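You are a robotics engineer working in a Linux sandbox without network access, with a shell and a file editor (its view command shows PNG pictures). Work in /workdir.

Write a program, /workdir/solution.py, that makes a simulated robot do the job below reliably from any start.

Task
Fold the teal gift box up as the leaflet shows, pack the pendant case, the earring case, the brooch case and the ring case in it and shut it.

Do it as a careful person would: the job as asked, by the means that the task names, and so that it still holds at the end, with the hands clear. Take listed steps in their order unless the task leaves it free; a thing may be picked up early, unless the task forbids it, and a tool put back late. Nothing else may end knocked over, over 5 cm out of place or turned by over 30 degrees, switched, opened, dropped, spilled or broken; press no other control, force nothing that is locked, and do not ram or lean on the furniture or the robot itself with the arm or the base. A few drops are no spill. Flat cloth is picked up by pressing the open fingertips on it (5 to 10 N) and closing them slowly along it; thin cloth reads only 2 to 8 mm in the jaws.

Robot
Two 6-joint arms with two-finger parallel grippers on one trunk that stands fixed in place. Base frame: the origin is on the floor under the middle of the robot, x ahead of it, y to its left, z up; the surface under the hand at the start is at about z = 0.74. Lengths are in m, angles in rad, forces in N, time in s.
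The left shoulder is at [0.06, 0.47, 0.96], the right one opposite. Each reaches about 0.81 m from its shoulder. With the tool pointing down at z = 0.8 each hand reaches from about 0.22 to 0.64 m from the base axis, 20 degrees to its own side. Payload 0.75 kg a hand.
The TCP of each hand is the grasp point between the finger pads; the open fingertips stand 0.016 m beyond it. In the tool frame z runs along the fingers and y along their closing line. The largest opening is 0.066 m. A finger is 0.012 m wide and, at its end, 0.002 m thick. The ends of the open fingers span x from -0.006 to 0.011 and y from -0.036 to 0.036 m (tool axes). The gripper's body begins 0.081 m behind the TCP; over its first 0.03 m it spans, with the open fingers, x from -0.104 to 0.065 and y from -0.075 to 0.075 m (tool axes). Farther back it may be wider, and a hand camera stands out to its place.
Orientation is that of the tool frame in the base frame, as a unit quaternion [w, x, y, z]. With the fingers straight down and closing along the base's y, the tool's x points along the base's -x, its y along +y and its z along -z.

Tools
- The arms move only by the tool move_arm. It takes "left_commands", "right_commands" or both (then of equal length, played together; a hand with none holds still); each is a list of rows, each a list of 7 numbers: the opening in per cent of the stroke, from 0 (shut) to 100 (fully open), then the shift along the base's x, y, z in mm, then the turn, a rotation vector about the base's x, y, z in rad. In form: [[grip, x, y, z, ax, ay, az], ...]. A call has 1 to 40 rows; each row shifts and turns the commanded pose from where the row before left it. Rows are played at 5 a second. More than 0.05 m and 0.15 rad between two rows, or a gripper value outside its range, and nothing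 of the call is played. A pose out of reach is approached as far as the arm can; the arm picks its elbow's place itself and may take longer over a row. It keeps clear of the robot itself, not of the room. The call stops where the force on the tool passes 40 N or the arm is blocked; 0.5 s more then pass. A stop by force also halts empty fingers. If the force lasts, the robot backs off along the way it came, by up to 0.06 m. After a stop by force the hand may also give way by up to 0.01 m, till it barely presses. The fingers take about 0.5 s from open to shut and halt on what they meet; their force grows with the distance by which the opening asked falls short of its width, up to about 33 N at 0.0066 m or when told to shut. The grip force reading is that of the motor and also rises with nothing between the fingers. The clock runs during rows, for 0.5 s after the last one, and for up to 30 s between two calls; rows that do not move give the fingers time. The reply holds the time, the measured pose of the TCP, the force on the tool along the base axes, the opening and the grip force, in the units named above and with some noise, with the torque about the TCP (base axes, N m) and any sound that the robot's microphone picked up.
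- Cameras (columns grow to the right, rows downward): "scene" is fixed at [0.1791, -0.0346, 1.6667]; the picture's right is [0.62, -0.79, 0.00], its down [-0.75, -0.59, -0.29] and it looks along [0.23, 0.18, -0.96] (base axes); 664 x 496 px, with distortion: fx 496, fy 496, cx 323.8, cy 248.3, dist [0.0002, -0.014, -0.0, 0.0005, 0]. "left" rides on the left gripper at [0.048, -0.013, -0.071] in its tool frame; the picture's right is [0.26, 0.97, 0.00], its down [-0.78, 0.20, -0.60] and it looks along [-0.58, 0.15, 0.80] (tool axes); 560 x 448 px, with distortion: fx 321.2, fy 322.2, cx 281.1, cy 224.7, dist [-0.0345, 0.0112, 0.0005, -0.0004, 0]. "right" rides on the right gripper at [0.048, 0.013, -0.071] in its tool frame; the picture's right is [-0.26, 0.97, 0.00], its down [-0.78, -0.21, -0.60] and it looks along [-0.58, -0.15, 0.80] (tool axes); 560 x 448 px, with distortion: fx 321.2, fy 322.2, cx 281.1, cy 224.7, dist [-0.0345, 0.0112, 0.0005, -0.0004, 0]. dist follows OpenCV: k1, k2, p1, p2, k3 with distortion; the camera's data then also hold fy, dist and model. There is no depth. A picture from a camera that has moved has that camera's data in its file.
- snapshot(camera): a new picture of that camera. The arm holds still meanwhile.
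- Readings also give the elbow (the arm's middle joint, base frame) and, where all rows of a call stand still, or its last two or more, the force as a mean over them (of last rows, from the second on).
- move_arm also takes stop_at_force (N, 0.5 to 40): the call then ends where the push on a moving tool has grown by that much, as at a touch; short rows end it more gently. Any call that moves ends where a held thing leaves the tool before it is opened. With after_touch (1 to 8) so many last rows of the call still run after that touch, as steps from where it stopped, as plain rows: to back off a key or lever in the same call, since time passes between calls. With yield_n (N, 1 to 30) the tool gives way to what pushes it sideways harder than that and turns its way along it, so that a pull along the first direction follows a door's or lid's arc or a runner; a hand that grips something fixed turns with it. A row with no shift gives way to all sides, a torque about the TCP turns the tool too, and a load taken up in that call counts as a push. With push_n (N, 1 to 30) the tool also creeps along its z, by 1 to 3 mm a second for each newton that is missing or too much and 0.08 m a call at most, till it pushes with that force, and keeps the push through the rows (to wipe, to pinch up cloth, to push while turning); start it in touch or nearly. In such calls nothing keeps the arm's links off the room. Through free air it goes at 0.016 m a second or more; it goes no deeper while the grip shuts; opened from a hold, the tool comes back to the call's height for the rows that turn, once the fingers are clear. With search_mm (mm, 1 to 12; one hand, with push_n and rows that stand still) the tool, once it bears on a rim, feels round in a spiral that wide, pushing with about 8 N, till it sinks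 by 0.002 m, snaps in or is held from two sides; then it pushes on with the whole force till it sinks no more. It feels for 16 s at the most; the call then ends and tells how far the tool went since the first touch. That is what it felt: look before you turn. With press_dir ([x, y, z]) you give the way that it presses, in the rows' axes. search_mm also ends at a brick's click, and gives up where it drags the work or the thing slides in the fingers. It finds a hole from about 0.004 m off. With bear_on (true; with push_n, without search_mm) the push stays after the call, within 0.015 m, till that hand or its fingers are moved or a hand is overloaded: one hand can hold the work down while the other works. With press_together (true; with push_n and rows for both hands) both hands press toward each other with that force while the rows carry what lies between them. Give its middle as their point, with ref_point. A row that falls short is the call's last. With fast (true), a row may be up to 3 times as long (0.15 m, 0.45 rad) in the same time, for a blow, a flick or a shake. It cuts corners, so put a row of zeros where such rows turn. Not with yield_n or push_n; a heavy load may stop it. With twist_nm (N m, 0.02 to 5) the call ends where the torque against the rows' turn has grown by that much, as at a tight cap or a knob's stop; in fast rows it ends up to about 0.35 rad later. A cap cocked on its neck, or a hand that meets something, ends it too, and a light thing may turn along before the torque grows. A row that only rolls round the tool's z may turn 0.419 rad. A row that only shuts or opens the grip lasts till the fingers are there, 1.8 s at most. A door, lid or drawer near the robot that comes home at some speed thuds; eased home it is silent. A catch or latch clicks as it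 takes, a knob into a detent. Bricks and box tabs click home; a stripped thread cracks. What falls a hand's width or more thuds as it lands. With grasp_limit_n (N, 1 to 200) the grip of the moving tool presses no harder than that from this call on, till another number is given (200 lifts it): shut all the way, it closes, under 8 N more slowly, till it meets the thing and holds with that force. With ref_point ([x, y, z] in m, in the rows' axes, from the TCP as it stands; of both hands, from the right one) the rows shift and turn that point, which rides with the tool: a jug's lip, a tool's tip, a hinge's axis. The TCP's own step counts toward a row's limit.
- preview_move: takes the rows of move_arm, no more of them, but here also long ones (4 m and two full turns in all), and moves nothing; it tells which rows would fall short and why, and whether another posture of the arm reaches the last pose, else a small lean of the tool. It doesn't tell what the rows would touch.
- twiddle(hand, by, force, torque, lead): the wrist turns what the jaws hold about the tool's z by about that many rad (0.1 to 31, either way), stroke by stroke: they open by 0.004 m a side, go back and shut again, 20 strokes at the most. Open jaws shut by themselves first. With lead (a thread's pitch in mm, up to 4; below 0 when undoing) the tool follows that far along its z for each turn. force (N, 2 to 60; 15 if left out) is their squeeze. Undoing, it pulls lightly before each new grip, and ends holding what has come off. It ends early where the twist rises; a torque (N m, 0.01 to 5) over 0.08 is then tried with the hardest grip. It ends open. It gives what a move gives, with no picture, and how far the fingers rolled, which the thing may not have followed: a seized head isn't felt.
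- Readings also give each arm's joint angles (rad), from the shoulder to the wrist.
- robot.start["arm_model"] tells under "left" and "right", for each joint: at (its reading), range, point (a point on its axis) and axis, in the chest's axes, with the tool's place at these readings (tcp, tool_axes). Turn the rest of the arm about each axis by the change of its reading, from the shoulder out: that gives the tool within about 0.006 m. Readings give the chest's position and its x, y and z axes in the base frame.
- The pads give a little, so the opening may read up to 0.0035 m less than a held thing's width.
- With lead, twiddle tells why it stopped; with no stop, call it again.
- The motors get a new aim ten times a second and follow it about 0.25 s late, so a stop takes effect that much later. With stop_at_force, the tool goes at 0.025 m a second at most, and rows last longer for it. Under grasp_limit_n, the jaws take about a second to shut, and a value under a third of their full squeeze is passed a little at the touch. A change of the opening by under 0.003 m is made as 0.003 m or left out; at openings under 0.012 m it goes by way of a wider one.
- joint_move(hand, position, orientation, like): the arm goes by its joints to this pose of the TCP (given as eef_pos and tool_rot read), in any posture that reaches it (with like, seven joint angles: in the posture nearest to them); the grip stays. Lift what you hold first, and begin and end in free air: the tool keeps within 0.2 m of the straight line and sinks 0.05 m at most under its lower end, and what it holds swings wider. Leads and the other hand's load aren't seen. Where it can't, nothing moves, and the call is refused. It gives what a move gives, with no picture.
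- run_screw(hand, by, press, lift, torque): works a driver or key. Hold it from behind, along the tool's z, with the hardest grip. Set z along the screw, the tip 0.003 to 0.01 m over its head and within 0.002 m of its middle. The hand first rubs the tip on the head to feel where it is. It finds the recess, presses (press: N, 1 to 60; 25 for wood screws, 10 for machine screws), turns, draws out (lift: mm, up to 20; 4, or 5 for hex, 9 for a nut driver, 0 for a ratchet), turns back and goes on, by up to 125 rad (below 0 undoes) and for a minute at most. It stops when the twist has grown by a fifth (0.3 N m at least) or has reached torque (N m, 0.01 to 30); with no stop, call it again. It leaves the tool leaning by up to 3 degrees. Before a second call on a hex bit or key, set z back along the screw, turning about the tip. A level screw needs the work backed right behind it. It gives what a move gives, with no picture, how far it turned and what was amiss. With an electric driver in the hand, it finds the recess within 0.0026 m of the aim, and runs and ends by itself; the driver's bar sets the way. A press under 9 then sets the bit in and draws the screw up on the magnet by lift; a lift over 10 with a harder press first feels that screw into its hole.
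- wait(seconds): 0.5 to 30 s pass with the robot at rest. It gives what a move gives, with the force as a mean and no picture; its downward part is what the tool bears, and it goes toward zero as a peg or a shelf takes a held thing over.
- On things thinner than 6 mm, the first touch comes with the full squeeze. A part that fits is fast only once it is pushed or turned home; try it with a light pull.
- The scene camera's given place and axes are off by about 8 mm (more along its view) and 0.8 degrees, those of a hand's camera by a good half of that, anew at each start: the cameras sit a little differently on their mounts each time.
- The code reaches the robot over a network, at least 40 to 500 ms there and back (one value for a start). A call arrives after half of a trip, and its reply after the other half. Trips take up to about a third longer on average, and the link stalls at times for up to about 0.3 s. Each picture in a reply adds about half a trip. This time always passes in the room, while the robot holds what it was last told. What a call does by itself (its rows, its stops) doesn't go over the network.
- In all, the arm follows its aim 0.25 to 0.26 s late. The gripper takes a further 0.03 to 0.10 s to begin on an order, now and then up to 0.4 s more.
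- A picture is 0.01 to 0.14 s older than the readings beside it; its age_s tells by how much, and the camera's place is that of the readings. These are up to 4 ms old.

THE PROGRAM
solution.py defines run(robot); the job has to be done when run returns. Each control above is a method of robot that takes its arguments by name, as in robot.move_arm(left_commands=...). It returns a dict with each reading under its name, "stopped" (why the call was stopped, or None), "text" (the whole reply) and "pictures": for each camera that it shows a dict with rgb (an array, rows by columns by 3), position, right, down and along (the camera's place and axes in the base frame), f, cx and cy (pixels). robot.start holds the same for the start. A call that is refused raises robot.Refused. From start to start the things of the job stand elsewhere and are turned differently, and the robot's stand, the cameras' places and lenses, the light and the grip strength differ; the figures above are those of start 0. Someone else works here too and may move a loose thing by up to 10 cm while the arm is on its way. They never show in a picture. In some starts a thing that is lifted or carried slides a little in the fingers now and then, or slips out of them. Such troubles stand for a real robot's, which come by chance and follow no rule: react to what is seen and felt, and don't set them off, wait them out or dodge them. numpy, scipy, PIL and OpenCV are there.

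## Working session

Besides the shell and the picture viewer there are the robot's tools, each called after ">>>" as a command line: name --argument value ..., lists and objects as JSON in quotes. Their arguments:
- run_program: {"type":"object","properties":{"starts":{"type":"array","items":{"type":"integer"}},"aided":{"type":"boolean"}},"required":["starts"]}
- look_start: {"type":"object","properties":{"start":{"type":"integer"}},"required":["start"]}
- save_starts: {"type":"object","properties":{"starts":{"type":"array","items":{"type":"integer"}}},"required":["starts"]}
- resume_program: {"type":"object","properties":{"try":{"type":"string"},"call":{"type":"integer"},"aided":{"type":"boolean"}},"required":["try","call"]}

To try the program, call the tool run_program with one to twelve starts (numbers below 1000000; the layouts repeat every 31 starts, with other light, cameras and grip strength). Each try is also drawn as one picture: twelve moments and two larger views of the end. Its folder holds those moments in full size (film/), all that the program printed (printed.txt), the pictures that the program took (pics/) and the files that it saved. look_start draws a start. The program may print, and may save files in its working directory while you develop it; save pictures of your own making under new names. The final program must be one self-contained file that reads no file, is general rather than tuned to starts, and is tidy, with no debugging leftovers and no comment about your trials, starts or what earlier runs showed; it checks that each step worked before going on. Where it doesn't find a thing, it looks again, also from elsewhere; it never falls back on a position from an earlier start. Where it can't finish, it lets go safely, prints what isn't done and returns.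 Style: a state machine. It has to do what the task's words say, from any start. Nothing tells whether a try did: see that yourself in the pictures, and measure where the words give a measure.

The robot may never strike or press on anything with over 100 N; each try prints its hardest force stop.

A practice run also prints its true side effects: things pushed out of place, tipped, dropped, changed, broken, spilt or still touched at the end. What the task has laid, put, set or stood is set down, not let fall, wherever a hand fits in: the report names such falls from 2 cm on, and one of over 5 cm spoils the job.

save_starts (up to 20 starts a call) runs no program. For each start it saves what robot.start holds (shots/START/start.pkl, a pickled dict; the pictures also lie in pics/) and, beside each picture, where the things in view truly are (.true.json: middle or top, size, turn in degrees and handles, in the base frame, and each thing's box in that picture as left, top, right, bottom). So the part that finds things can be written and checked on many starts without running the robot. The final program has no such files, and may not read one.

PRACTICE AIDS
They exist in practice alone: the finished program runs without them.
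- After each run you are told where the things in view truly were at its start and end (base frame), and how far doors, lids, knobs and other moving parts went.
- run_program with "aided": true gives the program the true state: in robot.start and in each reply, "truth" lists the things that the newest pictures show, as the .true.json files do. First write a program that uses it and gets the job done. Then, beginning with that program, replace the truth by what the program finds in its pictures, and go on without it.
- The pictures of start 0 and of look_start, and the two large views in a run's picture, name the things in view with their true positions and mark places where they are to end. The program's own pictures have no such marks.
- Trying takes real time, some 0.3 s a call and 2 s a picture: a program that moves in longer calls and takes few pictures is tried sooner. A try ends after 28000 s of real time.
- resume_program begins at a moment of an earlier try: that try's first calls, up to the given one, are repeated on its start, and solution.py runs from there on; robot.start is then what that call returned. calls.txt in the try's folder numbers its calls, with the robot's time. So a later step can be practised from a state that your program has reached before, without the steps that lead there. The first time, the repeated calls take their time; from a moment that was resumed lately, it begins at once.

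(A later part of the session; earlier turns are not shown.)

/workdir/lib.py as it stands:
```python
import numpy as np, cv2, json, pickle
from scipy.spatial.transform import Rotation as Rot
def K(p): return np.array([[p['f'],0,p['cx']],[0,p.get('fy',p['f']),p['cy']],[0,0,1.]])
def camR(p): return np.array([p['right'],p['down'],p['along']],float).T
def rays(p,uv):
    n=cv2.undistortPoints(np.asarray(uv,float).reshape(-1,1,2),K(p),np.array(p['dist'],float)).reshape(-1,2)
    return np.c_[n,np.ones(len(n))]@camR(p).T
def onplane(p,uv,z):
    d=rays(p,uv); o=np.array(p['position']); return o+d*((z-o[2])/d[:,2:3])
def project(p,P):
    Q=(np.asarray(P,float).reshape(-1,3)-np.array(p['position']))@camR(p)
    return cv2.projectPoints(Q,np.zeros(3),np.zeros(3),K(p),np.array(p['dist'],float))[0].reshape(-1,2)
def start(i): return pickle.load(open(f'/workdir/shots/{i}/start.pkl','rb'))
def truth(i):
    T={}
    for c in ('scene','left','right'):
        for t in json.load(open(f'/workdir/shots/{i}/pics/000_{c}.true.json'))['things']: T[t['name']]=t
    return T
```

```bash
cd /workdir; cat dev.py; cat L LG ed.py ck.py; ls runs | tail -14; du -sh runs
```

```text
# ======================================================= dev harness
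import pickle, os, time, traceback
np.set_printoptions(precision=1, suppress=True, linewidth=220)
RESUME = None; THEN = None; STOP = None; SPLIT = (); PICS = True
def say(*a):
    open('log.txt', 'a').write(' '.join(str(x) for x in a) + '\n')
SHORT = {'left side': 'Ls', 'right side': 'Rs', 'left front ear': 'LF', 'right front ear': 'RF', 'left back ear': 'LB', 'right back ear': 'RB',
         'front': 'fr', 'top': 'top', 'inner': 'in', 'back': 'bk', 'lid': 'lid', 'left wing': 'Lw', 'right wing': 'Rw', 'flap': 'flap'}
THEIRS = {'front': 'front wall', 'top': 'wall top', 'inner': 'inner wall', 'back': 'back wall', 'flap': 'lid flap', 'left wing': 'left lid wing', 'right wing': 'right lid wing'}
class Recorder:
    def __init__(s, robot):
        s.r = robot; s.start = robot.start; s.Refused = robot.Refused; s.n = 0; s.calls = []; s.truth = {}; s.fresh = set(); s.note(robot.start); s.last = robot.start
    def note(s, r):
        if r.get('truth'):
            t = r['truth']; t = t['things'] if isinstance(t, dict) else t
            s.fresh = {x['name'] for x in t}
            for x in t: s.truth[x['name']] = x
    def __getattr__(s, name):
        f = getattr(s.r, name)
        def call(**kw):
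            s.n += 1
            r = f(**kw); s.note(r)
            if 'clock' in r: s.last = r
            ex = [l for l in r['text'].split('\n') if not l.startswith(('stops so far', 'clock', 'left_', 'right_', 'chest', 'left joints', 'right joints'))]
            if name != 'snapshot' and (r.get('stopped') or ex): say('   !', s.n, name, (r.get('stopped') or '')[:70] or ex)
            s.calls.append((s.n, name, kw, {k: v for k, v in r.items() if k not in ('pictures', 'text')}))
            return r
        return call
JOB = []
def tang(k):
    R = JOB[0].rig.robot; n = 'teal gift box ' + THEIRS.get(k, k); t = R.truth.get(n)
    return '%.0f%s' % (t['now'], '' if n in R.fresh else '?') if t else '-'
def focus():
    P = JOB[0].plan
    if not P or not P.task.creases: return []
    c = P.task.creases
    return ['front', 'top', 'inner', 'left side', 'right side', 'left front ear', 'right front ear'] if 'inner' in c else ['back', 'lid', 'flap', 'left wing', 'right wing'] if 'lid' in c else c
def tstate():
    R = JOB[0].rig.robot; b = R.truth.get('teal gift box')
    return ('T %.0f %.0f %.0f y%.0f t%s ' % (*np.array(b['centre']) * 1000, b['yaw'], b['tilt']) if b else '') + ' '.join('%s %s' % (SHORT[k], tang(k)) for k in focus()) if b else ''
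def st(rig, side, tag=''):
    h = rig.hands[side]; inv = inverse(rig.belief.box())
    p = carry(inv @ rig.pose(side), TIP) * 1000; a = carry(inv @ rig.aim(side), TIP) * 1000
    say('%3d   %s %s' % (rig.robot.n, tag, side[0]), p.round().astype(int), 'miss', p - a, 'F', (inv[:3, :3] @ h.force).round().astype(int), 'w %.1f' % (h.width * 1000), '|', tstate())
def overlay(B, p, name):
    im = np.ascontiguousarray(p.rgb[..., ::-1].clip(0, 255).astype(np.uint8))
    px, ac, _ = B.box_edges(p, B.hidden(p, B.camera(p), 7))
    if len(px):
        off, ok = p.falling_edges(p.teal, px, ac, np.full(len(px), 2.5), 4)
        for u, o, k in zip(px, off, ok): cv2.circle(im, tuple(np.round(u * 16).astype(int)), 14, (0, 255, 255) if k and abs(o) < 1.3 else (0, 0, 255), -1, shift=4)
    cv2.imwrite(name + '.jpg', im)
SCANS = []
_scan = Belief.scan
def scan(self, p, c):
    r = _scan(self, p, c); SCANS.append(' '.join('%s %.0f(%.0f)' % (SHORT[k], a / DEG, 100 * l) for k, (a, l) in r.items())); return r
Belief.scan = scan
_take_in = take_in
def take_in(B, p, creases=(), **k):
    SCANS.clear(); r = _take_in(B, p, creases, **k); R = JOB[0].rig.robot
    if PICS: overlay(B, p, 'o%03d' % R.n)
    off = [(SHORT[k], round(B.angle(k) / DEG), tang(k)) for k in SHORT if tang(k) != '-' and tang(k)[-1] != '?' and abs(float(tang(k)) - B.angle(k) / DEG) > 6]
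    say('%3d  look' % R.n, p.camera[0], 'ok' if r is not None else 'FAIL', '%d/%d %.2f' % B.quality, 'B %.0f %.0f y%.1f' % tuple(B['place'] * (1000, 1000, 1 / DEG)), ' '.join('%s %.0f' % (SHORT[k], B.angle(k) / DEG) for k in creases), SCANS or '', '|', tstate(), 'OFF %s' % off if off else ''); return r
_find_case = find_case
def find_case(B, p, name, near, reach):
    pl, sc = _find_case(B, p, name, near, reach); R = JOB[0].rig.robot; t = R.truth.get(name)
    say('%3d  case' % R.n, p.camera[0], name[:4], '%.2f' % sc, None if pl is None else pl * (1000, 1000, 1 / DEG), t and (t['centre'], t['yaw'], t['tilt'])); return pl, sc
def splitting(f, tag):
    def g(rig, side, keys, *a, **k):
        keys = list(keys); P = JOB[0].plan; n = 2 if P and any(s in P.task.name for s in SPLIT) else 999
        for i in range(0, len(keys), n):
            try: f(rig, side, keys[i:i + n], *a, **k)
            finally:
                A = keys[i:i + n][-1].angles
                st(rig, side, tag + (' ' + str([round(A[c] / DEG) for c in (ROLL if 'inner' in P.task.creases else P.task.creases)]) if A and P else ''))
    return g
follow = splitting(follow, 'f'); follow_held = splitting(follow_held, 'h')
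_grip = Rig.grip
def grip(rig, side, *a, **k):
    r = _grip(rig, side, *a, **k); st(rig, side, 'grip %s' % k.get('grasp_limit_n', '')); return r
Rig.grip = grip
_bear = Rig.bear
def bear(rig, side, f):
    n = rig.robot.n; _bear(rig, side, f)
    if rig.robot.n > n: st(rig, side, 'bear %s' % f)
Rig.bear = bear
_both = Rig.move_both
def move_both(rig, w, speed):
    r = _both(rig, w, speed); st(rig, list(w)[0], 'both'); return r
Rig.move_both = move_both
_plan_any = plan_any
def plan_any(rig, makers, content):
    t = time.process_time(); P, way = _plan_any(rig, makers, content)
    num = lambda m: [round(float(a), 3) for a in m.args if isinstance(a, (int, float))]
    say('%3d PLAN %.0fs' % (rig.robot.n, time.process_time() - t), P.task.name, P.side, '%.2f' % P.score, num(P.stroke.make), [(np.round(h.poses[0][:3, 3] * 1000).astype(int).tolist(), num(h.make)) for h in P.holds], len(way) or '', way[-1] * (1000, 1000, 1 / DEG) if way else ''); return P, way
def checkpoint(job):
    rig = job.rig; B = rig.belief
    pickle.dump(dict(n=rig.robot.n, mean=B.mean, cov=B.cov, packed=B.packed, hands={s: {k: v for k, v in vars(h).items() if k != 'chain'} for s, h in rig.hands.items()}, truth=rig.robot.truth, bare=np.packbits(rig.room.bare), cases=rig.room.cases, hauls=job.hauls), open('ck_%d.pkl' % rig.robot.n, 'wb'))
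def restore(job, path):
    rig = job.rig; c = pickle.load(open(path, 'rb')); rig.robot.n = c['n']; B = rig.belief; B.mean, B.cov, B.packed = c['mean'], c['cov'], c['packed']
    for s, h in rig.hands.items(): vars(h).update(c['hands'][s])
    rig.robot.truth = {**c['truth'], **rig.robot.truth}; rig.room.bare = np.unpackbits(c['bare'])[:len(rig.room.bare)] > 0; rig.room.cases = c['cases']; rig.room.measure(); job.hauls = c['hauls']; job.calibrated = True
    if B.angle('top') + B.angle('inner') > 160 * DEG: B.lock_front()
class Halt(Exception): pass
class DevJob(Job):
    def find(self):
        if RESUME and not self.calibrated: restore(self, RESUME); return (lambda: THEN(self)) if THEN else self.choose
        return Job.find(self)
    def choose(self):
        checkpoint(self); say('%3d == choose t=%.0f cpu=%.0f wall=%s' % (self.rig.robot.n, self.rig.robot.last.get('clock', 0), time.process_time(), time.strftime('%H:%M:%S'))); return Job.choose(self)
    def perform(self):
        if STOP and STOP(self): raise Halt(self.plan.task.name)
        return Job.perform(self)
    def recover(self):
        say('%3d TROUBLE' % self.rig.robot.n, self.troubles[-1]); return Job.recover(self)
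    def give_up(self):
        say('%3d GIVE UP' % self.rig.robot.n, self.troubles[-1]); return Job.give_up(self)
def run(robot):
    job = DevJob(Recorder(robot)); JOB[:] = [job]
    try: job.run()
    except Halt as e: say('halt before', e)
    except Exception: say(traceback.format_exc()); print(traceback.format_exc()[-600:])
    say('END', job.rig.robot.n, dict((k, v) for k, v in job.tries.items() if v > 1), job.troubles, ' '.join('%s %s' % (v, tang(k)) for k, v in SHORT.items()))
    pickle.dump(job.rig.robot.calls, open('calls.pkl', 'wb'))
#!/bin/bash
# L [from] [to] [run-glob]: full log of the last run, short lines
d=$(ls -d /workdir/runs/${3:-*} | tail -1)
awk -v a=${1:-0} -v b=${2:-9999} '{n=($1=="!")?$2+0:$1+0} (n>=a && n<=b) || $1=="END" || $1 !~ /^[0-9!]/' $d/log.txt | grep -v "== choose" | sed -E 's/ T [0-9]+ [-0-9]+ 74[12]//; s/ +/ /g' | cut -c1-${W:-170}
#!/bin/bash
# LG [run-glob] [from] [to]: condensed log
d=$(ls -d /workdir/runs/${1:-*} | tail -1)
awk -v a=${2:-0} -v b=${3:-9999} '($1+0>=a && $1+0<=b) || $1=="END" || $1 !~ /^[0-9!]/' $d/log.txt | grep -vE "== choose| case " | grep -vE "^ *[0-9]+   ([fh] |grip|both)" | grep -vE "look . ok [0-9/]+ [0-9.]+ B [-0-9]+ [-0-9]+ y[-0-9.]+   \|[^O]*$" | cut -c1-200
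def rep(path, old, new, count=1):
    s = open('/workdir/src/' + path).read()
    assert old in s, (path, old)
    assert count != 1 or s.count(old) == 1, ('multiple', path, old)
    open('/workdir/src/' + path, 'w').write(s.replace(old, new))
def between(path, a, b, new):
    s = open('/workdir/src/' + path).read()
    i = s.index(a); j = s.index(b, i) if b else len(s)
    open('/workdir/src/' + path, 'w').write(s[:i] + new + s[j:])
import sys, pickle, numpy as np, cv2, time
G={}; exec(compile(open('/workdir/solution.py').read(),'solution.py','exec'), G); globals().update(G)
import lib
class R0:
    def __init__(s): s.start = lib.start(0); s.n = 0; s.truth = {}; s.Refused = RuntimeError
def load(path):
    job = Job(R0()); G['restore'](job, '/workdir/runs/' + path if not path.startswith('/') else path); G['JOB'][:] = [job]; return job
def drawmap(job, places=None, extra=()):
    rig = job.rig; room = rig.room; k = 3
    im = np.full(room.SHAPE + (3,), 255, np.uint8); im[~room.bare.reshape(room.SHAPE)] = 200
    im[room.distances < 0] = (120, 120, 120); im[room.heights > 0.1] //= 2
    im = cv2.resize(im, None, fx=k, fy=k, interpolation=cv2.INTER_NEAREST)
    def px(p): q = (np.asarray(p)[..., :2] - room.CORNER) / room.CELL * k; return np.round(q[..., ::-1]).astype(np.int32)
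    def box(B, col):
        fr = panel_frames(B, rig.belief.angles())
        for s in SOLIDS: cv2.polylines(im, [px(carry(fr[s.panel], s.vertices[:len(s.corners)]))], True, col, 1)
    if places is not None:
        for b in places.boxes: cv2.circle(im, tuple(px(b[:3, 3]).tolist()), 2, (0, 160, 255), -1)
    box(rig.belief.box(), (128, 128, 0))
    for B in extra: box(B, (0, 0, 255))
    for n, p in room.cases.items(): cv2.circle(im, tuple(px(p).tolist()), 8, (0, 0, 200), 1)
    cv2.line(im, tuple(px(np.array([BODY_X, -1])).tolist()), tuple(px(np.array([BODY_X, 1])).tolist()), (255, 0, 0), 1)
    return im[::-1, ::-1][90:-60, 90:-270]
069_start5
069_start6
070_start12
070_start15
070_start26
070_start28
070_start31
070_start34
070_start35
070_start36
070_start37
070_start7
070_start8
070_start9
1.4G	runs
```

```bash
cd /workdir; grep -n "TROUBLE\|GIVE\|PLAN" runs/070_start15/log.txt | cut -c1-170 | tail -22; echo; grep -n "TROUBLE\|GIVE\|PLAN" runs/070_start26/log.txt | cut -c1-170 | tail -22
```

```text
224:365 PLAN 3s fold the inner wall down right 0.16 [-0.03, 0.559, -0.262, 1.0] [([-95, 5, 51], [0.785, -1.833, 0.0]), ([-75, -60, 56], [0.96, -2.618, 1.571])] 4 [ 389.1 
231:374 PLAN 1s fold the inner wall down right 0.23 [-0.03, 0.559, -0.262, 1.0] [([-95, 5, 51], [0.785, -1.833, 0.0]), ([-75, -60, 56], [0.96, -2.618, 1.571])]  
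246:405 PLAN 3s lift the left wing left 0.25 [0.0, 0.0, -1.0] [] 5 [315.6 100.3 -54.6]
248:407 PLAN 3s lift the left wing left 0.25 [0.0, 0.0, -1.0] [] 5 [315.6 100.3 -54.6]
256:419 PLAN 0s lift the left wing left 0.40 [0.0, 0.0, -1.0] []  
266:429 PLAN 0s lift the left wing left 0.39 [0.0, 0.0, -1.0] []  
276:439 PLAN 1s lift the flap left 0.36 [-0.015, 0.0, 1.0] []  
286:450 PLAN 10s fold the left wing up left 0.29 [2.845, 0.0, 0.559, 0.0, 1.0] [([52, 144, 19], [0.384, 5.76, 4.712])] 4 [278.4  50.9 -94.7]
288:452 PLAN 10s fold the left wing up left 0.29 [2.845, 0.0, 0.559, 0.0, 1.0] [([52, 144, 19], [0.384, 5.76, 4.712])] 4 [278.5  50.8 -94.7]
295:461 PLAN 1s fold the left wing up left 0.35 [2.845, 0.0, 0.559, 0.0, 1.0] [([52, 144, 19], [0.384, 5.76, 4.712])]  
304:481 PLAN 5s fold the flap up right 0.25 [1.955, 0.0, 0.384, 0.0, -1.0] [([-3, 116, 18], [0.384, 4.189, 0.0])] 6 [ 312.   127.9 -153.4]
306:483 PLAN 5s fold the flap up right 0.25 [1.955, 0.0, 0.384, 0.0, -1.0] [([-3, 116, 18], [0.384, 4.189, 0.0])] 6 [ 312.   128.1 -153.4]
315:497 PLAN 0s lift the right wing right 0.19 [-0.015, 0.0, -1.0] []  
325:509 PLAN 0s lift the right wing right 0.17 [-0.015, 0.0, -1.0] []  
335:522 PLAN 1s fold the right wing up right 0.29 [2.845, 0.0, 0.384, 0.0, 1.0] [([-54, 146, 19], [0.384, 4.712, 4.712])]  
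346:545 PLAN 1s fold the flap up right 0.34 [1.955, 0.015, 0.384, 0.0, -1.0] [([-3, 116, 18], [0.384, 4.189, 0.0])]  
355:564 PLAN 2s raise the back wall left 0.21 [0.17, 0.0, 0.5, 1.0] [([59, -57, 59], [0.785, -1.309, 3.142])] 7 [365.7 134.2 -83.7]
357:566 PLAN 2s raise the back wall left 0.21 [0.17, 0.0, 0.5, 1.0] [([59, -57, 59], [0.785, -1.309, 3.142])] 7 [365.7 134.2 -83.7]
364:575 PLAN 1s raise the back wall left 0.32 [0.155, 0.0, 0.5, -1.0] [([59, -57, 59], [0.785, -1.309, 3.142])]  
367:579 TROUBLE the box is not to be seen
372:587 PLAN 1s raise the back wall left 0.33 [0.155, 0.0, 0.5, -1.0] [([59, -57, 59], [0.785, -1.309, 3.142])]  
375:591 GIVE UP the box is not to be seen

121:205 PLAN 2s fold the right front ear in left 0.22 [2.653, 0.0, 1.0] [([-61, -141, 19], [0.384, 4.189, 1.571])] 8 [336.8 211.3   4.1]
123:207 PLAN 2s fold the right front ear in left 0.22 [2.653, 0.0, 1.0] [([-61, -141, 19], [0.384, 4.189, 1.571])] 8 [336.7 211.4   4.1]
130:216 PLAN 1s fold the right front ear in left 0.36 [2.653, 0.0, 1.0] [([-61, -141, 19], [0.384, 4.189, 1.571])]  
141:235 PLAN 0s lift the inner left 0.22 [0.0, 0.0, -1.0] []  
150:244 PLAN 0s lift the inner left 0.24 [0.015, -0.262, -1.0] []  
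159:253 PLAN 1s fold the front up right 0.17 [1.396, 0.03, 0.559, 0.262, -1.0] [([44, 40, 19], [0.0, 0.0, 0.0])]  
168:271 PLAN 1s crease the inner wall left 0.03 [0.0, 0.0, -1.0] [([92, 29, 56], [0.96, -1.571, 3.142])] 9 [413.8 160.3 -85.9]
170:273 PLAN 2s crease the inner wall left 0.03 [0.0, 0.0, -1.0] [([92, 29, 56], [0.96, -1.571, 3.142])] 9 [413.8 160.3 -85.9]
177:282 PLAN 1s crease the inner wall left 0.09 [0.03, -0.262, -1.0] [([94, 28, 52], [0.785, -1.571, 4.712])]  
189:307 PLAN 2s fold the inner wall down right 0.04 [-0.03, 0.559, -0.524, 1.0] [([-4, 51, 18], [0.384, 2.618, 0.0]), ([-72, -65, 58], [0.785, -1.833, 1.571])]  
207:339 PLAN 3s lift the left wing left 0.31 [0.0, 0.0, -1.0] [] 3 [366.1 207.2 -55.7]
209:341 PLAN 3s lift the left wing left 0.31 [0.0, 0.0, -1.0] [] 3 [366.1 207.2 -55.7]
216:350 PLAN 0s lift the left wing left 0.40 [0.0, 0.0, -1.0] []  
219:354 TROUBLE the box is not to be seen
224:362 PLAN 0s lift the left wing left 0.40 [0.0, 0.0, 1.0] []  
234:373 PLAN 0s lift the left wing left 0.31 [-0.015, 0.0, -1.0] []  
244:383 PLAN 6s lift the flap left 0.35 [-0.015, 0.0, 1.0] [] 1 [375.7 182.1 -49.5]
246:385 PLAN 6s lift the flap left 0.35 [-0.015, 0.0, 1.0] [] 1 [375.5 182.1 -49.5]
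253:394 PLAN 1s lift the right wing left 0.18 [0.015, 0.0, 1.0] []  
259:401 TROUBLE the left hand was stopped: stopped in row 18 (left hand): the force on the tool passed its limit at 40 N (the readings are from after the stop); the comma
264:409 PLAN 3s lift the flap left 0.39 [0.0, 0.0, 1.0] []  
275:423 GIVE UP the flap of the box is not to be seen
```

```bash
cd /workdir; W=200 ./L 560 600 070_start15; echo; W=200 ./L 350 425 070_start26
```

```text
564 look r ok 87/88 0.99 B 336 134 y-153.7 flap 62 ['flap 63(18)'] | y-154 t0 flap 60 
564 PLAN 2s raise the back wall left 0.21 [0.17, 0.0, 0.5, 1.0] [([59, -57, 59], [0.785, -1.309, 3.142])] 7 [365.7 134.2 -83.7]
566 look s FAIL 112/214 0.86 B 336 134 y-153.7 | y-154 t0 bk -0? OFF [('Rs', 89, '57'), ('RF', 90, '130')]
566 PLAN 2s raise the back wall left 0.21 [0.17, 0.0, 0.5, 1.0] [([59, -57, 59], [0.785, -1.309, 3.142])] 7 [365.7 134.2 -83.7]
568 look l ok 59/72 0.99 B 333 136 y-153.7 | y-154 t0 bk -0 OFF [('Rs', 89, '57'), ('RF', 90, '130')]
569 f [-1] l [-85 -4 19] miss [ 1.1 -4.1 -2.8] F [-1 1 2] w 30.0 | y-154 t0 bk -0
570 grip 15 l [-84 -5 17] miss [ 1.9 -5.1 -5.1] F [ 0 -1 1] w 2.4 | y-153 t0 bk 0
572 grip 200 l [-57 -68 22] miss [ 1. -2.6 -0.2] F [-3 5 -3] w 30.2 | y-84 t0 bk -0
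575 look l ok 82/135 0.98 B 371 137 y-83.8 | y-84 t0 bk -0 OFF [('Rs', 89, '57'), ('RF', 90, '130')]
575 PLAN 1s raise the back wall left 0.32 [0.155, 0.0, 0.5, -1.0] [([59, -57, 59], [0.785, -1.309, 3.142])] 
578 look r FAIL 80/142 0.99 B 371 137 y-83.8 | y-84 t0 bk -0 OFF [('Rs', 89, '57'), ('RF', 90, '130')]
579 look s FAIL 243/354 0.83 B 371 137 y-83.8 | y-84 t0 bk -0 OFF [('Rs', 89, '57'), ('RF', 90, '130')]
579 TROUBLE the box is not to be seen
582 grip 200 r [ 57 -51 84] miss [ 0.3 -0.8 -0.9] F [-3 1 -1] w 66.0 | y-84 t0 bk -0
585 look s FAIL 118/148 0.78 B 371 137 y-83.8 | y-84 t0 bk -0? 
587 look l ok 159/235 0.98 B 371 137 y-83.8 bk -1 ['bk 0(61)'] | y-84 t0 bk -0 OFF [('Rs', 89, '57'), ('RF', 90, '130')]
587 PLAN 1s raise the back wall left 0.33 [0.155, 0.0, 0.5, -1.0] [([59, -57, 59], [0.785, -1.309, 3.142])] 
590 look r FAIL 79/137 0.98 B 371 137 y-83.8 | y-84 t0 bk -0 OFF [('Rs', 89, '57'), ('RF', 90, '130')]
591 look s FAIL 246/358 0.84 B 371 137 y-83.8 | y-84 t0 bk -0 OFF [('Rs', 89, '57'), ('RF', 90, '130')]
591 GIVE UP the box is not to be seen
594 grip 200 r [ 61 -48 82] miss [ 0.6 -0.7 -0.9] F [-2 1 -1] w 66.0 | y-84 t0 bk -0
END 596 {'fold the right side up': 2, 'fold the front up': 2, 'crease the inner wall': 2, 'fold the inner wall down': 3, 'lift the left wing': 2, 'lift the right wing': 2, 'raise the back wall': 2} ['

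350 look l ok 137/141 0.98 B 368 209 y-55.2 | y-56 t0 Lw 0? 
350 PLAN 0s lift the left wing left 0.40 [0.0, 0.0, -1.0] [] 
353 look l FAIL 51/116 0.99 B 368 209 y-55.2 | y-56 t0 Lw 0 
354 look s FAIL 58/66 0.81 B 368 209 y-55.2 | y-56 t0 Lw 0 
354 TROUBLE the box is not to be seen
357 grip 200 l [-86 176 32] miss [ 1.2 -1.6 -0.9] F [ 2 1 -1] w 66.0 | y-56 t0 Lw 0
360 look s ok 61/66 0.87 B 368 211 y-55.4 | y-56 t0 Lw 0 
362 look l ok 151/154 0.97 B 365 210 y-55.4 Lw -0 ['Lw 3(14)'] | y-56 t0 Lw 0 
362 PLAN 0s lift the left wing left 0.40 [0.0, 0.0, 1.0] [] 
364 look l ok 38/41 0.99 B 367 209 y-55.5 | y-56 t0 Lw 0 
365 f [0] l [-87 181 4] miss [1.1 2.1 2.6] F [-3 -1 19] w 52.1 | y-56 t0 Lw -0
366 grip 12 l [-93 182 3] miss [-5. 3. 1.2] F [-8 -1 23] w 6.6 | y-56 t0 Lw -0
367 f [50] l [-87 176 4] miss [-5. -2.5 -9.6] F [-6 -3 4] w 0.0 | y-56 t0 Lw -0
368 grip 200 l [-89 176 5] miss [-6.1 -2.6 -8.6] F [-5 -1 6] w 3.3 | y-56 t0 Lw -0
369 f [50] l [-90 177 49] miss [ 1. -2.3 0.4] F [ 3 2 -3] w 66.0 | y-58 t0 Lw 0
371 look l ok 38/38 0.99 B 385 177 y-57.8 Lw -0 ['Lw 105(7)', 'Lw 9(8)', 'Lw 0(5)'] | y-58 t0 Lw 0 
373 look l ok 92/113 0.99 B 385 176 y-57.7 Lw -3 ['Lw 0(14)'] | y-58 t0 Lw 0 
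373 PLAN 0s lift the left wing left 0.31 [-0.015, 0.0, -1.0] [] 
375 look l FAIL 67/134 0.99 B 385 176 y-57.7 | y-58 t0 Lw 0 
376 look s ok 51/51 0.87 B 385 176 y-57.7 | y-58 t0 Lw 0 
377 f [0] l [-89 162 2] miss [-1.6 -2. 0.7] F [-10 -5 20] w 51.8 | y-58 t0 Lw 1
378 grip 12 l [-89 162 2] miss [-1.3 -2. 0.7] F [-7 -4 22] w 51.2 | y-58 t0 Lw 1
379 f [50] l [-87 164 13] miss [-4.7 -0.2 -0.2] F [-10 -3 18] w 37.0 | y-58 t0 Lw 42
380 grip 200 l [-88 164 14] miss [-5.9 0.2 0.7] F [-3 -2 4] w 39.6 | y-59 t0 Lw 20
381 f [50] l [-92 162 48] miss [-1. -2.5 -0.4] F [-1 0 -3] w 65.7 | y-60 t0 Lw 20
383 look l ok 115/142 0.98 B 391 167 y-59.5 Lw 21 ['Lw 24(13)'] | y-60 t0 Lw 20 
383 PLAN 6s lift the flap left 0.35 [-0.015, 0.0, 1.0] [] 1 [375.7 182.1 -49.5]
385 look s ok 46/46 0.93 B 390 167 y-59.5 | y-60 t0 flap 1 
385 PLAN 6s lift the flap left 0.35 [-0.015, 0.0, 1.0] [] 1 [375.5 182.1 -49.5]
387 look l ok 71/73 0.99 B 389 166 y-59.7 | y-60 t0 flap 1? 
388 f [1] l [-86 0 22] miss [ 0. -0.2 0.8] F [2 0 3] w 29.7 | y-60 t0 flap 1?
389 grip 15 l [-87 0 21] miss [-0.7 0.4 -0.5] F [0 0 3] w 2.3 | y-60 t0 flap 1?
391 grip 200 l [-107 -19 23] miss [-1.6 0.1 0.3] F [ 4 1 -3] w 30.4 | y-50 t0 flap 1?
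394 look l ok 145/155 0.99 B 376 182 y-49.8 | y-50 t0 flap 1? 
394 PLAN 1s lift the right wing left 0.18 [0.015, 0.0, 1.0] [] 
397 look l ok 55/90 0.99 B 379 184 y-49.7 | y-50 t0 Rw 0 
398 f [0] l [ 91 163 2] miss [ 3.2 -0.7 0.5] F [10 3 21] w 51.2 | y-50 t0 Rw 0
399 grip 12 l [ 89 163 2] miss [ 1.5 -0.7 0.4] F [ 5 1 21] w 48.2 | y-50 t0 Rw 1
 ! 400 move_arm stopped in row 18 (left hand): the force on the tool passed its limit 
401 f [50] l [ 87 161 14] miss [ 1.1 -0.8 0.8] F [ 2 0 -1] w 38.3 | y-50 t0 Rw 16
401 TROUBLE the left hand was stopped: stopped in row 18 (left hand): the force on the tool passed its limit at 40 N (the readings are from after the stop); the commanded pose is now the measured one
404 grip 200 l [ 91 161 20] miss [ 3.9 -0. 5.8] F [1 0 2] w 63.7 | y-49 t0 Rw 16
407 look s ok 70/70 0.95 B 370 186 y-48.2 | y-49 t0 Rw 16? 
409 look l ok 85/87 0.99 B 370 186 y-48.6 Rw 16 ['Rw 12(10)'] | y-49 t0 Rw 16 OFF [('Lw', 26, '20')]
409 PLAN 3s lift the flap left 0.39 [0.0, 0.0, 1.0] [] 
411 look l ok 52/52 1.00 B 370 187 y-48.4 | y-49 t0 flap 1 
412 f [0] l [ 1 237 2] miss [0.5 1.3 0.1] F [ 6 6 18] w 52.5 | y-49 t0 flap 1
413 grip 12 l [ 0 238 2] miss [ 0.3 2.1 -0.1] F [ 6 6 16] w 48.2 | y-49 t0 flap 1
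414 f [50] l [ -1 235 12] miss [-0.8 4.9 -2. ] F [ 3 6 13] w 34.3 | y-49 t0 flap 37
 ! 415 move_arm ["left hand out of reach, approached as far as the arm can: row 1 (row 1: the arm can't take that pose from this posture; short by 0.0 m and 0.07 rad)"]
416 grip 200 l [ -1 237 13] miss [ 0. -0.2 0.1] F [-1 0 2] w 37.0 | y-48 t0 flap 18
417 f [50] l [ 1 239 48] miss [ 0.5 -0.6 -0.2] F [-1 0 -3] w 66.0 | y-49 t0 flap 18
419 look l ok 62/63 0.99 B 358 175 y-48.3 flap 19 ['flap 81(17)', 'flap 33(0)'] | y-49 t0 flap 18 
421 look l ok 89/91 0.99 B 359 175 y-48.3 flap 19 ['flap 24(1)'] | y-49 t0 flap 18 
423 look s ok 73/77 0.96 B 359 175 y-48.3 flap 19 ['flap 0(0)'] | y-49 t0 flap 18 
423 GIVE UP the flap of the box is not to be seen
END 425 {'fold the left side up': 2, 'fold the right side up': 2, 'fold the right back ear in': 2, 'lift the inner': 2, 'lift the left wing': 3} ['the right hand was stopped: out of reach', 'the box i
```

```bash
cd /workdir; W=210 ./L 240 410 070_start15 | grep -v "look s ok" | cut -c1-215
```

```text
241 look r ok 72/79 0.99 B 313 -13 y-2.1 | y-2 t0 fr 38 top 14 in 2 Ls 83? Rs 84? LF 85 RF 86 OFF [('top', -3, '14'), ('in', 21, '2')]
242 f [39, -3, 21] r [ -1 -109 41] miss [-1.4 0.6 1. ] F [-3 -2 3] w 25.9 | y-2 t0 fr 38 top 14 in 2 Ls 83? Rs 84? LF 85 RF 86
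243 grip 200.0 r [ -1 -108 40] miss [-1.1 1.6 0.7] F [-4 -4 4] w 1.9 | y-2 t0 fr 37 top 15 in 4 Ls 83? Rs 84? LF 85 RF 86
244 f [30, 15, 82] r [ -1 -94 38] miss [-1. 5.7 2.4] F [-3 -5 3] w 2.2 | y-2 t0 fr 30 top 66 in 27 Ls 83? Rs 84? LF 85 RF 86
246 f [38, 14, 38] r [ -2 -100 43] miss [-1.5 2.5 0.7] F [ 4 5 -1] w 1.9 | y-2 t0 fr 36 top 40 in 14 Ls 83? Rs 84? LF 85 RF 86
247 grip 200 r [ -3 -100 43] miss [-3.1 2.3 0.5] F [ 3 6 -1] w 25.9 | y-2 t0 fr 36 top 37 in 13 Ls 83? Rs 84? LF 85 RF 86
252 look r ok 188/208 0.97 B 313 -12 y-2.4 in 34 fr 39 ['in 36(20) fr 39(39)'] | y-2 t0 fr 36 top 37 in 13 Ls 82 Rs 84 LF 85 RF 86 OFF [('top', 16, '37'), ('in', 34, '13')]
252 PLAN 3s fold the inner wall down left 0.16 [0.015, 0.559, 0.262, 1.0] [([91, -7, 51], [0.785, -2.356, 0.0]), ([75, -62, 56], [0.785, -0.785, 0.0])] 4 [372.6 48. -42.4]
254 PLAN 3s fold the inner wall down left 0.16 [0.015, 0.559, 0.262, 1.0] [([91, -7, 51], [0.785, -2.356, 0.0]), ([75, -62, 56], [0.785, -0.785, 0.0])] 4 [372.6 48.1 -42.4]
256 look l ok 113/117 0.98 B 311 -9 y-2.3 | y-2 t0 fr 36 top 37 in 13 Ls 82 Rs 84? LF 85 RF 86? OFF [('top', 18, '37'), ('in', 34, '13')]
257 f [37, 18, 34] l [-87 31 22] miss [-0.8 1.3 0.1] F [ 0 -1 2] w 30.0 | y-2 t0 fr 36 top 37 in 13 Ls 82 Rs 84? LF 85 RF 86?
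258 grip 15 l [-88 33 19] miss [-1.1 2.7 -2.3] F [1 1 4] w 2.2 | y-2 t0 fr 36 top 37 in 13 Ls 90 Rs 84? LF 85 RF 86?
260 grip 200 l [ 10 140 23] miss [-1.7 1.5 0.6] F [ 3 -4 -3] w 30.2 | y-42 t0 fr 36 top 37 in 13 Ls 83 Rs 84 LF 85 RF 86?
263 look l ok 144/199 0.99 B 369 48 y-42.3 | y-42 t0 fr 36? top 37? in 13? Ls 83 Rs 84? LF 85 RF 86? 
263 PLAN 1s fold the inner wall down left 0.22 [0.0, 0.559, 0.262, 1.0] [([91, -7, 51], [0.785, -2.356, 0.0]), ([75, -62, 56], [0.785, -0.785, 0.0])] 
265 look r ok 130/140 0.99 B 370 46 y-42.3 | y-42 t0 fr 36 top 37 in 13 Ls 83? Rs 84 LF 85? RF 86 OFF [('top', 18, '37'), ('in', 35, '13')]
271 f [37, 18, 35] r [82 4 42] miss [ 0.4 1.1 -1.1] F [ 2 -1 16] w 0.0 | y-42 t0 fr 36 top 37 in 13 Ls 83? Rs 81 LF 85? RF 86
273 look l FAIL 21/48 0.95 B 370 46 y-42.3 | y-42 t0 fr 36 top 37 in 13 Ls 83 Rs 79 LF 85 RF 86 OFF [('top', 18, '37'), ('in', 35, '13')]
274 look s FAIL 31/117 0.93 B 370 46 y-42.3 | y-42 t0 fr 36 top 37 in 13 Ls 83 Rs 79 LF 85 RF 86 OFF [('top', 18, '37'), ('in', 35, '13')]
274 TROUBLE the box is not to be seen
278 grip 200 l [ -8 -150 75] miss [ 0.2 0.4 -0.5] F [0 1 0] w 66.0 | y-42 t0 fr 36 top 37 in 13 Ls 83 Rs 71 LF 85 RF 86
284 look l ok 128/163 0.97 B 370 45 y-42.3 fr 23 in 39 ['fr 15(8) in 63(2)'] | y-42 t0 fr 36 top 37 in 13 Ls 82 Rs 70 LF 85 RF 86 OFF [('fr', 23, '36'), ('in', 39, '13')]
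284 PLAN 1s fold the front up right 0.33 [1.396, 0.03, 0.384, 0.0, 1.0] [([-3, 44, 18], [0.384, 2.094, 0.0])] 
286 look l ok 53/59 0.99 B 370 46 y-42.3 | y-42 t0 fr 36 top 37? in 13 Ls 82 Rs 70 LF 85 RF 86 OFF [('fr', 24, '36'), ('in', 39, '13')]
289 f [23, 32, 39] l [ 1 37 5] miss [-0.9 1.2 0.5] F [-6 1 19] w 0.0 | y-42 t0 fr 36 top 37 in 13? Ls 82 Rs 70 LF 85 RF 86
291 look r FAIL 89/154 0.94 B 370 46 y-42.3 | y-42 t0 fr 36 top 37 in 13 Ls 82 Rs 70 LF 85 RF 86? OFF [('fr', 24, '36'), ('top', 30, '37'), ('in', 39, '13')]
293 f [30, 26, 36] r [ -37 -103 66] miss [-7. -2.8 0. ] F [ 1 -6 1] w 30.0 | y-42 t0 fr 36 top 37 in 13 Ls 82 Rs 70 LF 85 RF 86?
297 h [80, 33, 43] r [-31 -34 62] miss [-0.8 -2.6 -3.7] F [ 2 -9 2] w 30.2 | y-42 t0 fr 86 top 53 in 16 Ls 82 Rs 72 LF 90 RF 103
299 h [30, 26, 36] r [-30 -96 61] miss [-0.3 -3.8 -0.4] F [-2 6 -2] w 30.0 | y-42 t0 fr 48 top 37 in 13 Ls 82 Rs 73 LF 85 RF 87
304 look r ok 258/277 0.97 B 373 44 y-42.4 fr 50 in 25 ['fr 51(26) in 33(4)'] | y-42 t0 fr 48 top 37 in 13 Ls 82 Rs 73 LF 85 RF 87 OFF [('top', 23, '37'), ('in', 25, '13')]
304 PLAN 1s fold the inner wall down left 0.23 [0.03, 0.559, 0.262, -1.0] [([97, -7, 50], [0.785, -2.356, 0.0]), ([75, -59, 56], [0.785, -0.524, 0.0])] 
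307 look r ok 114/124 0.98 B 373 44 y-42.4 | y-42 t0 fr 48 top 37 in 13 Ls 82? Rs 73 LF 85 RF 87 OFF [('top', 25, '37'), ('in', 23, '13')]
313 f [50, 23, 25] r [93 1 29] miss [ 5.7 -2.6 -12.9] F [1 2 4] w 0.0 | T 367 52 750 y-44 t6 fr 48 top 37 in 13 Ls 82? Rs 45 LF 85 RF 87
315 bear 18.0 r [ 87 -10 9] miss [ 0.1 -13. -32.7] F [-1 -2 9] w 0.0 | T 374 36 754 y-41 t8 fr 48 top 37 in 13 Ls 82 Rs 36 LF 85 RF 76
317 look l ok 80/127 0.91 B 368 54 y-46.6 | T 374 35 754 y-41 t8 fr 48 top 37 in 13 Ls 82 Rs 36 LF 85 RF 74 OFF [('Rs', 74, '36'), ('RF', 87, '74'), ('top', 27, '37'), ('in', 22, '13')]
318 h [88, 22, 50] l [-31 -57 48] miss [-0.8 -1. -1.6] F [-5 -2 9] w 48.0 | y-53 t0 fr 86 top 46 in 14 Ls 82 Rs 27 LF 89 RF 107
 ! 319 move_arm stopped in row 15 (left hand): the force on the tool passed its limit 
321 h [88, 55, 122] l [-27 -44 47] miss [-0.2 -1. 0.3] F [-2 0 2] w 38.4 | y-54 t0 fr 91 top 54 in 15 Ls 82 Rs 27 LF 98 RF 118
321 TROUBLE the left hand was stopped: stopped in row 15 (left hand): the force on the tool passed its limit at 46 N (the readings are from after the stop); the commanded pose is now the measured one
325 grip 200 l [-27 -45 47] miss [ 0.7 -0.7 0.1] F [ 2 -3 1] w 64.3 | y-55 t0 fr 91 top 51 in 15 Ls 82 Rs 27 LF 97 RF 116
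331 look l ok 169/175 0.94 B 388 41 y-54.6 fr 52 in 13 ['fr 54(24) in 33(3)'] | y-55 t0 fr 51 top 37 in 13 Ls 82 Rs 48? LF 85 RF 87 
331 PLAN 2s crease the inner wall right 0.25 [-0.03, 0.0, 1.0] [([-62, 94, 19], [0.0, 0.0, 1.571])] 4 [328.4 -19.1 -64.6]
333 PLAN 2s crease the inner wall right 0.25 [-0.03, 0.0, 1.0] [([-62, 94, 19], [0.0, 0.0, 1.571])] 4 [328.7 -19.2 -64.7]
335 look l ok 73/74 0.99 B 390 39 y-54.7 | y-55 t0 fr 51 top 37 in 13 Ls 82 Rs 48? LF 85 RF 87 
336 f [51, 39, 11] l [-87 -1 20] miss [-1.1 -0.8 -1.6] F [ 1 -1 1] w 30.5 | y-55 t0 fr 51 top 37 in 13 Ls 82 Rs 48? LF 85 RF 87
337 grip 15 l [-87 0 18] miss [-1. 0.2 -3.1] F [1 0 5] w 2.2 | y-54 t0 fr 51 top 37 in 13 Ls 89 Rs 48? LF 86 RF 87
339 grip 200 l [-72 -69 21] miss [ 0.9 -0.3 -2. ] F [-5 0 1] w 30.2 | y-64 t0 fr 51 top 37 in 13 Ls 83 Rs 48? LF 85 RF 87
342 look l ok 180/199 0.97 B 331 -21 y-63.6 | y-64 t0 fr 51 top 37 in 13 Ls 83 Rs 48 LF 85 RF 87 
342 PLAN 1s crease the inner wall right 0.32 [-0.03, 0.0, 1.0] [([-62, 94, 19], [0.0, 0.0, 1.571])] 
344 look l ok 88/98 0.98 B 331 -20 y-63.7 | y-64 t0 fr 51 top 37? in 13? Ls 83 Rs 48? LF 85 RF 87? 
347 f [51, 41, 9] l [-63 92 3] miss [-0.7 2. -0.1] F [ 1 0 22] w 0.0 | y-64 t0 fr 51 top 37? in 13? Ls 83 Rs 48? LF 85 RF 87?
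349 look r ok 155/173 0.97 B 330 -21 y-64.0 | y-64 t0 fr 51 top 37 in 13 Ls 83 Rs 48? LF 85 RF 86 
350 f [52, 39, 10] r [ 32 -92 51] miss [ 2.2 -2.3 0.6] F [0 1 2] w 25.9 | y-64 t0 fr 51 top 37 in 13 Ls 83 Rs 48? LF 85 RF 86
351 grip 200.0 r [ 32 -92 49] miss [ 2.2 -2.7 -1.5] F [-2 4 2] w 1.9 | y-64 t1 fr 45 top 39 in 15 Ls 82 Rs 48? LF 85 RF 86
352 f [30, 15, 82] r [ 31 -94 39] miss [0.8 5.1 3.4] F [1 1 0] w 2.2 | y-64 t0 fr 32 top 64 in 28 Ls 82 Rs 48? LF 85 RF 86
354 f [38, 14, 38] r [ 30 -103 42] miss [ 0.3 -0.8 -0.9] F [-6 8 -1] w 1.9 | T 333 -22 743 y-65 t1 fr 30 top 41 in 17 Ls 82 Rs 48? LF 85 RF 86
355 grip 200 r [ 32 -105 40] miss [ 2.2 -2.9 -2.2] F [-3 5 -1] w 25.9 | y-65 t0 fr 40 top 37 in 13 Ls 82 Rs 48? LF 85 RF 86
360 look r ok 172/238 0.91 B 329 -21 y-64.4 in 41 fr 40 ['in 126(0) fr 54(4)'] | y-65 t0 fr 40 top 37 in 13 Ls 82 Rs 48 LF 85 RF 86 OFF [('in', 41, '13')]
363 look l ok 177/204 0.95 B 329 -20 y-64.4 in 29 fr 45 ['in 18(3) fr 54(19)'] | y-65 t0 fr 40 top 37 in 13 Ls 82 Rs 48 LF 85 RF 86 OFF [('top', 15, '37'), ('in', 29, '13')]
363 PLAN 3s fold the inner wall down right 0.16 [-0.03, 0.559, -0.262, 1.0] [([-95, 5, 51], [0.785, -1.833, 0.0]), ([-75, -60, 56], [0.96, -2.618, 1.571])] 4 [ 389.1 24.6 -104.4]
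365 PLAN 3s fold the inner wall down right 0.16 [-0.03, 0.559, -0.262, 1.0] [([-95, 5, 51], [0.785, -1.833, 0.0]), ([-75, -60, 56], [0.96, -2.618, 1.571])] 4 [ 389.1 24.6 -104.4]
367 look l ok 74/75 0.99 B 329 -20 y-64.4 | y-65 t0 fr 40 top 37 in 13 Ls 82 Rs 48? LF 85 RF 86 OFF [('top', 17, '37'), ('in', 28, '13')]
368 f [45, 17, 28] l [-85 0 20] miss [ 1.1 -0.4 -2. ] F [2 0 3] w 29.8 | y-65 t0 fr 40 top 37 in 13 Ls 82 Rs 48? LF 85 RF 86
369 grip 15 l [-86 -1 17] miss [ 0.2 -1.3 -4.2] F [-1 1 3] w 2.2 | y-64 t0 fr 41 top 37 in 13 Ls 89 Rs 48? LF 85 RF 86
371 grip 200 l [-82 129 20] miss [-1.9 0.1 -2.4] F [-5 -4 2] w 30.2 | y-104 t0 fr 41 top 37 in 13 Ls 83 Rs 48 LF 85 RF 86
374 look l ok 181/201 0.98 B 390 25 y-103.8 | y-104 t0 fr 41 top 37 in 13 Ls 83 Rs 48 LF 85 RF 86 OFF [('top', 19, '37'), ('in', 27, '13')]
374 PLAN 1s fold the inner wall down right 0.23 [-0.03, 0.559, -0.262, 1.0] [([-95, 5, 51], [0.785, -1.833, 0.0]), ([-75, -60, 56], [0.96, -2.618, 1.571])] 
376 look l ok 68/68 0.99 B 389 25 y-104.2 | y-104 t0 fr 41 top 37 in 13 Ls 83 Rs 48? LF 85 RF 86 OFF [('top', 18, '37'), ('in', 27, '13')]
382 f [45, 19, 27] l [-81 0 42] miss [ 0.5 -1.3 -0.3] F [-2 -4 19] w 0.0 | y-104 t0 fr 41 top 37 in 13 Ls 83 Rs 48? LF 85 RF 86
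384 look r ok 124/150 0.95 B 388 24 y-104.2 | y-104 t0 fr 41 top 37 in 13 Ls 80 Rs 48 LF 85 RF 86 OFF [('top', 23, '37'), ('in', 24, '13')]
385 h [88, 22, 50] r [ 36 -56 46] miss [ 6. -0.3 -3.4] F [-1 0 7] w 48.2 | y-104 t0 fr 86 top 55 in 18 Ls 79 Rs 56 LF 93 RF 115
387 h [88, 55, 122] r [ 35 -61 10] miss [ 4.6 2.3 -3.6] F [5 1 2] w 12.5 | y-104 t0 fr 90 top 64 in 114 Ls 87 Rs 58 LF 90 RF 129
388 grip r [ 34 -61 9] miss [ 4.5 2.1 -4. ] F [6 1 3] w 8.2 | y-105 t0 fr 90 top 65 in 115 Ls 88 Rs 58 LF 90 RF 125
395 f [88, 55, 122] l [-67 -51 44] miss [-0.9 -1.5 -2.8] F [-1 -3 18] w 0.0 | y-105 t0 fr 90 top 66 in 114 Ls 88 Rs 58 LF 90 RF 125
396 bear 24.0 l [-67 -51 44] miss [-0.8 -1.2 -2.9] F [-2 -3 23] w 0.0 | y-105 t0 fr 90 top 66 in 114 Ls 88 Rs 58 LF 90 RF 125
 ! 397 move_arm ['heard: click, click']
397 grip r [ 34 -62 9] miss [ 4.2 1.9 -4.4] F [-1 1 0] w 13.2 | y-105 t1 fr 89 top 81 in 98 Ls 88 Rs 58 LF 90 RF 130
398 grip r [ 34 -62 9] miss [ 4.1 1.7 -4.4] F [-3 0 -1] w 8.4 | y-105 t1 fr 90 top 81 in 100 Ls 88 Rs 58 LF 90 RF 125
399 grip r [ 34 -62 9] miss [ 3.8 1.3 -4.3] F [ 2 -1 1] w 30.5 | y-105 t1 fr 89 top 81 in 99 Ls 88 Rs 58 LF 90 RF 126
405 look r ok 155/206 0.94 B 391 25 y-104.6 | y-105 t0 fr 89 top 80 in 99 Ls 88? Rs 58 LF 90 RF 130 OFF [('Rs', 89, '58'), ('RF', 90, '130')]
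405 PLAN 3s lift the left wing left 0.25 [0.0, 0.0, -1.0] [] 5 [315.6 100.3 -54.6]
407 look s FAIL 152/172 0.77 B 391 25 y-104.6 | y-105 t0 Lw 0? OFF [('Rs', 89, '58'), ('RF', 90, '130')]
407 PLAN 3s lift the left wing left 0.25 [0.0, 0.0, -1.0] [] 5 [315.6 100.3 -54.6]
409 look l ok 72/74 0.98 B 389 26 y-104.6 | y-105 t0 Lw 0 OFF [('Rs', 89, '58'), ('RF', 90, '130')]
410 f [1] l [-89 -1 21] miss [-2.4 -1. -0.4] F [0 0 3] w 30.0 | y-105 t0 Lw 0
END 596 {'fold the right side up': 2, 'fold the front up': 2, 'crease the inner wall': 2, 'fold the inner wall down': 3, 'lift the left wing': 2, 'lift the right wing': 2, 'raise the back wall': 2} ['the box is
```

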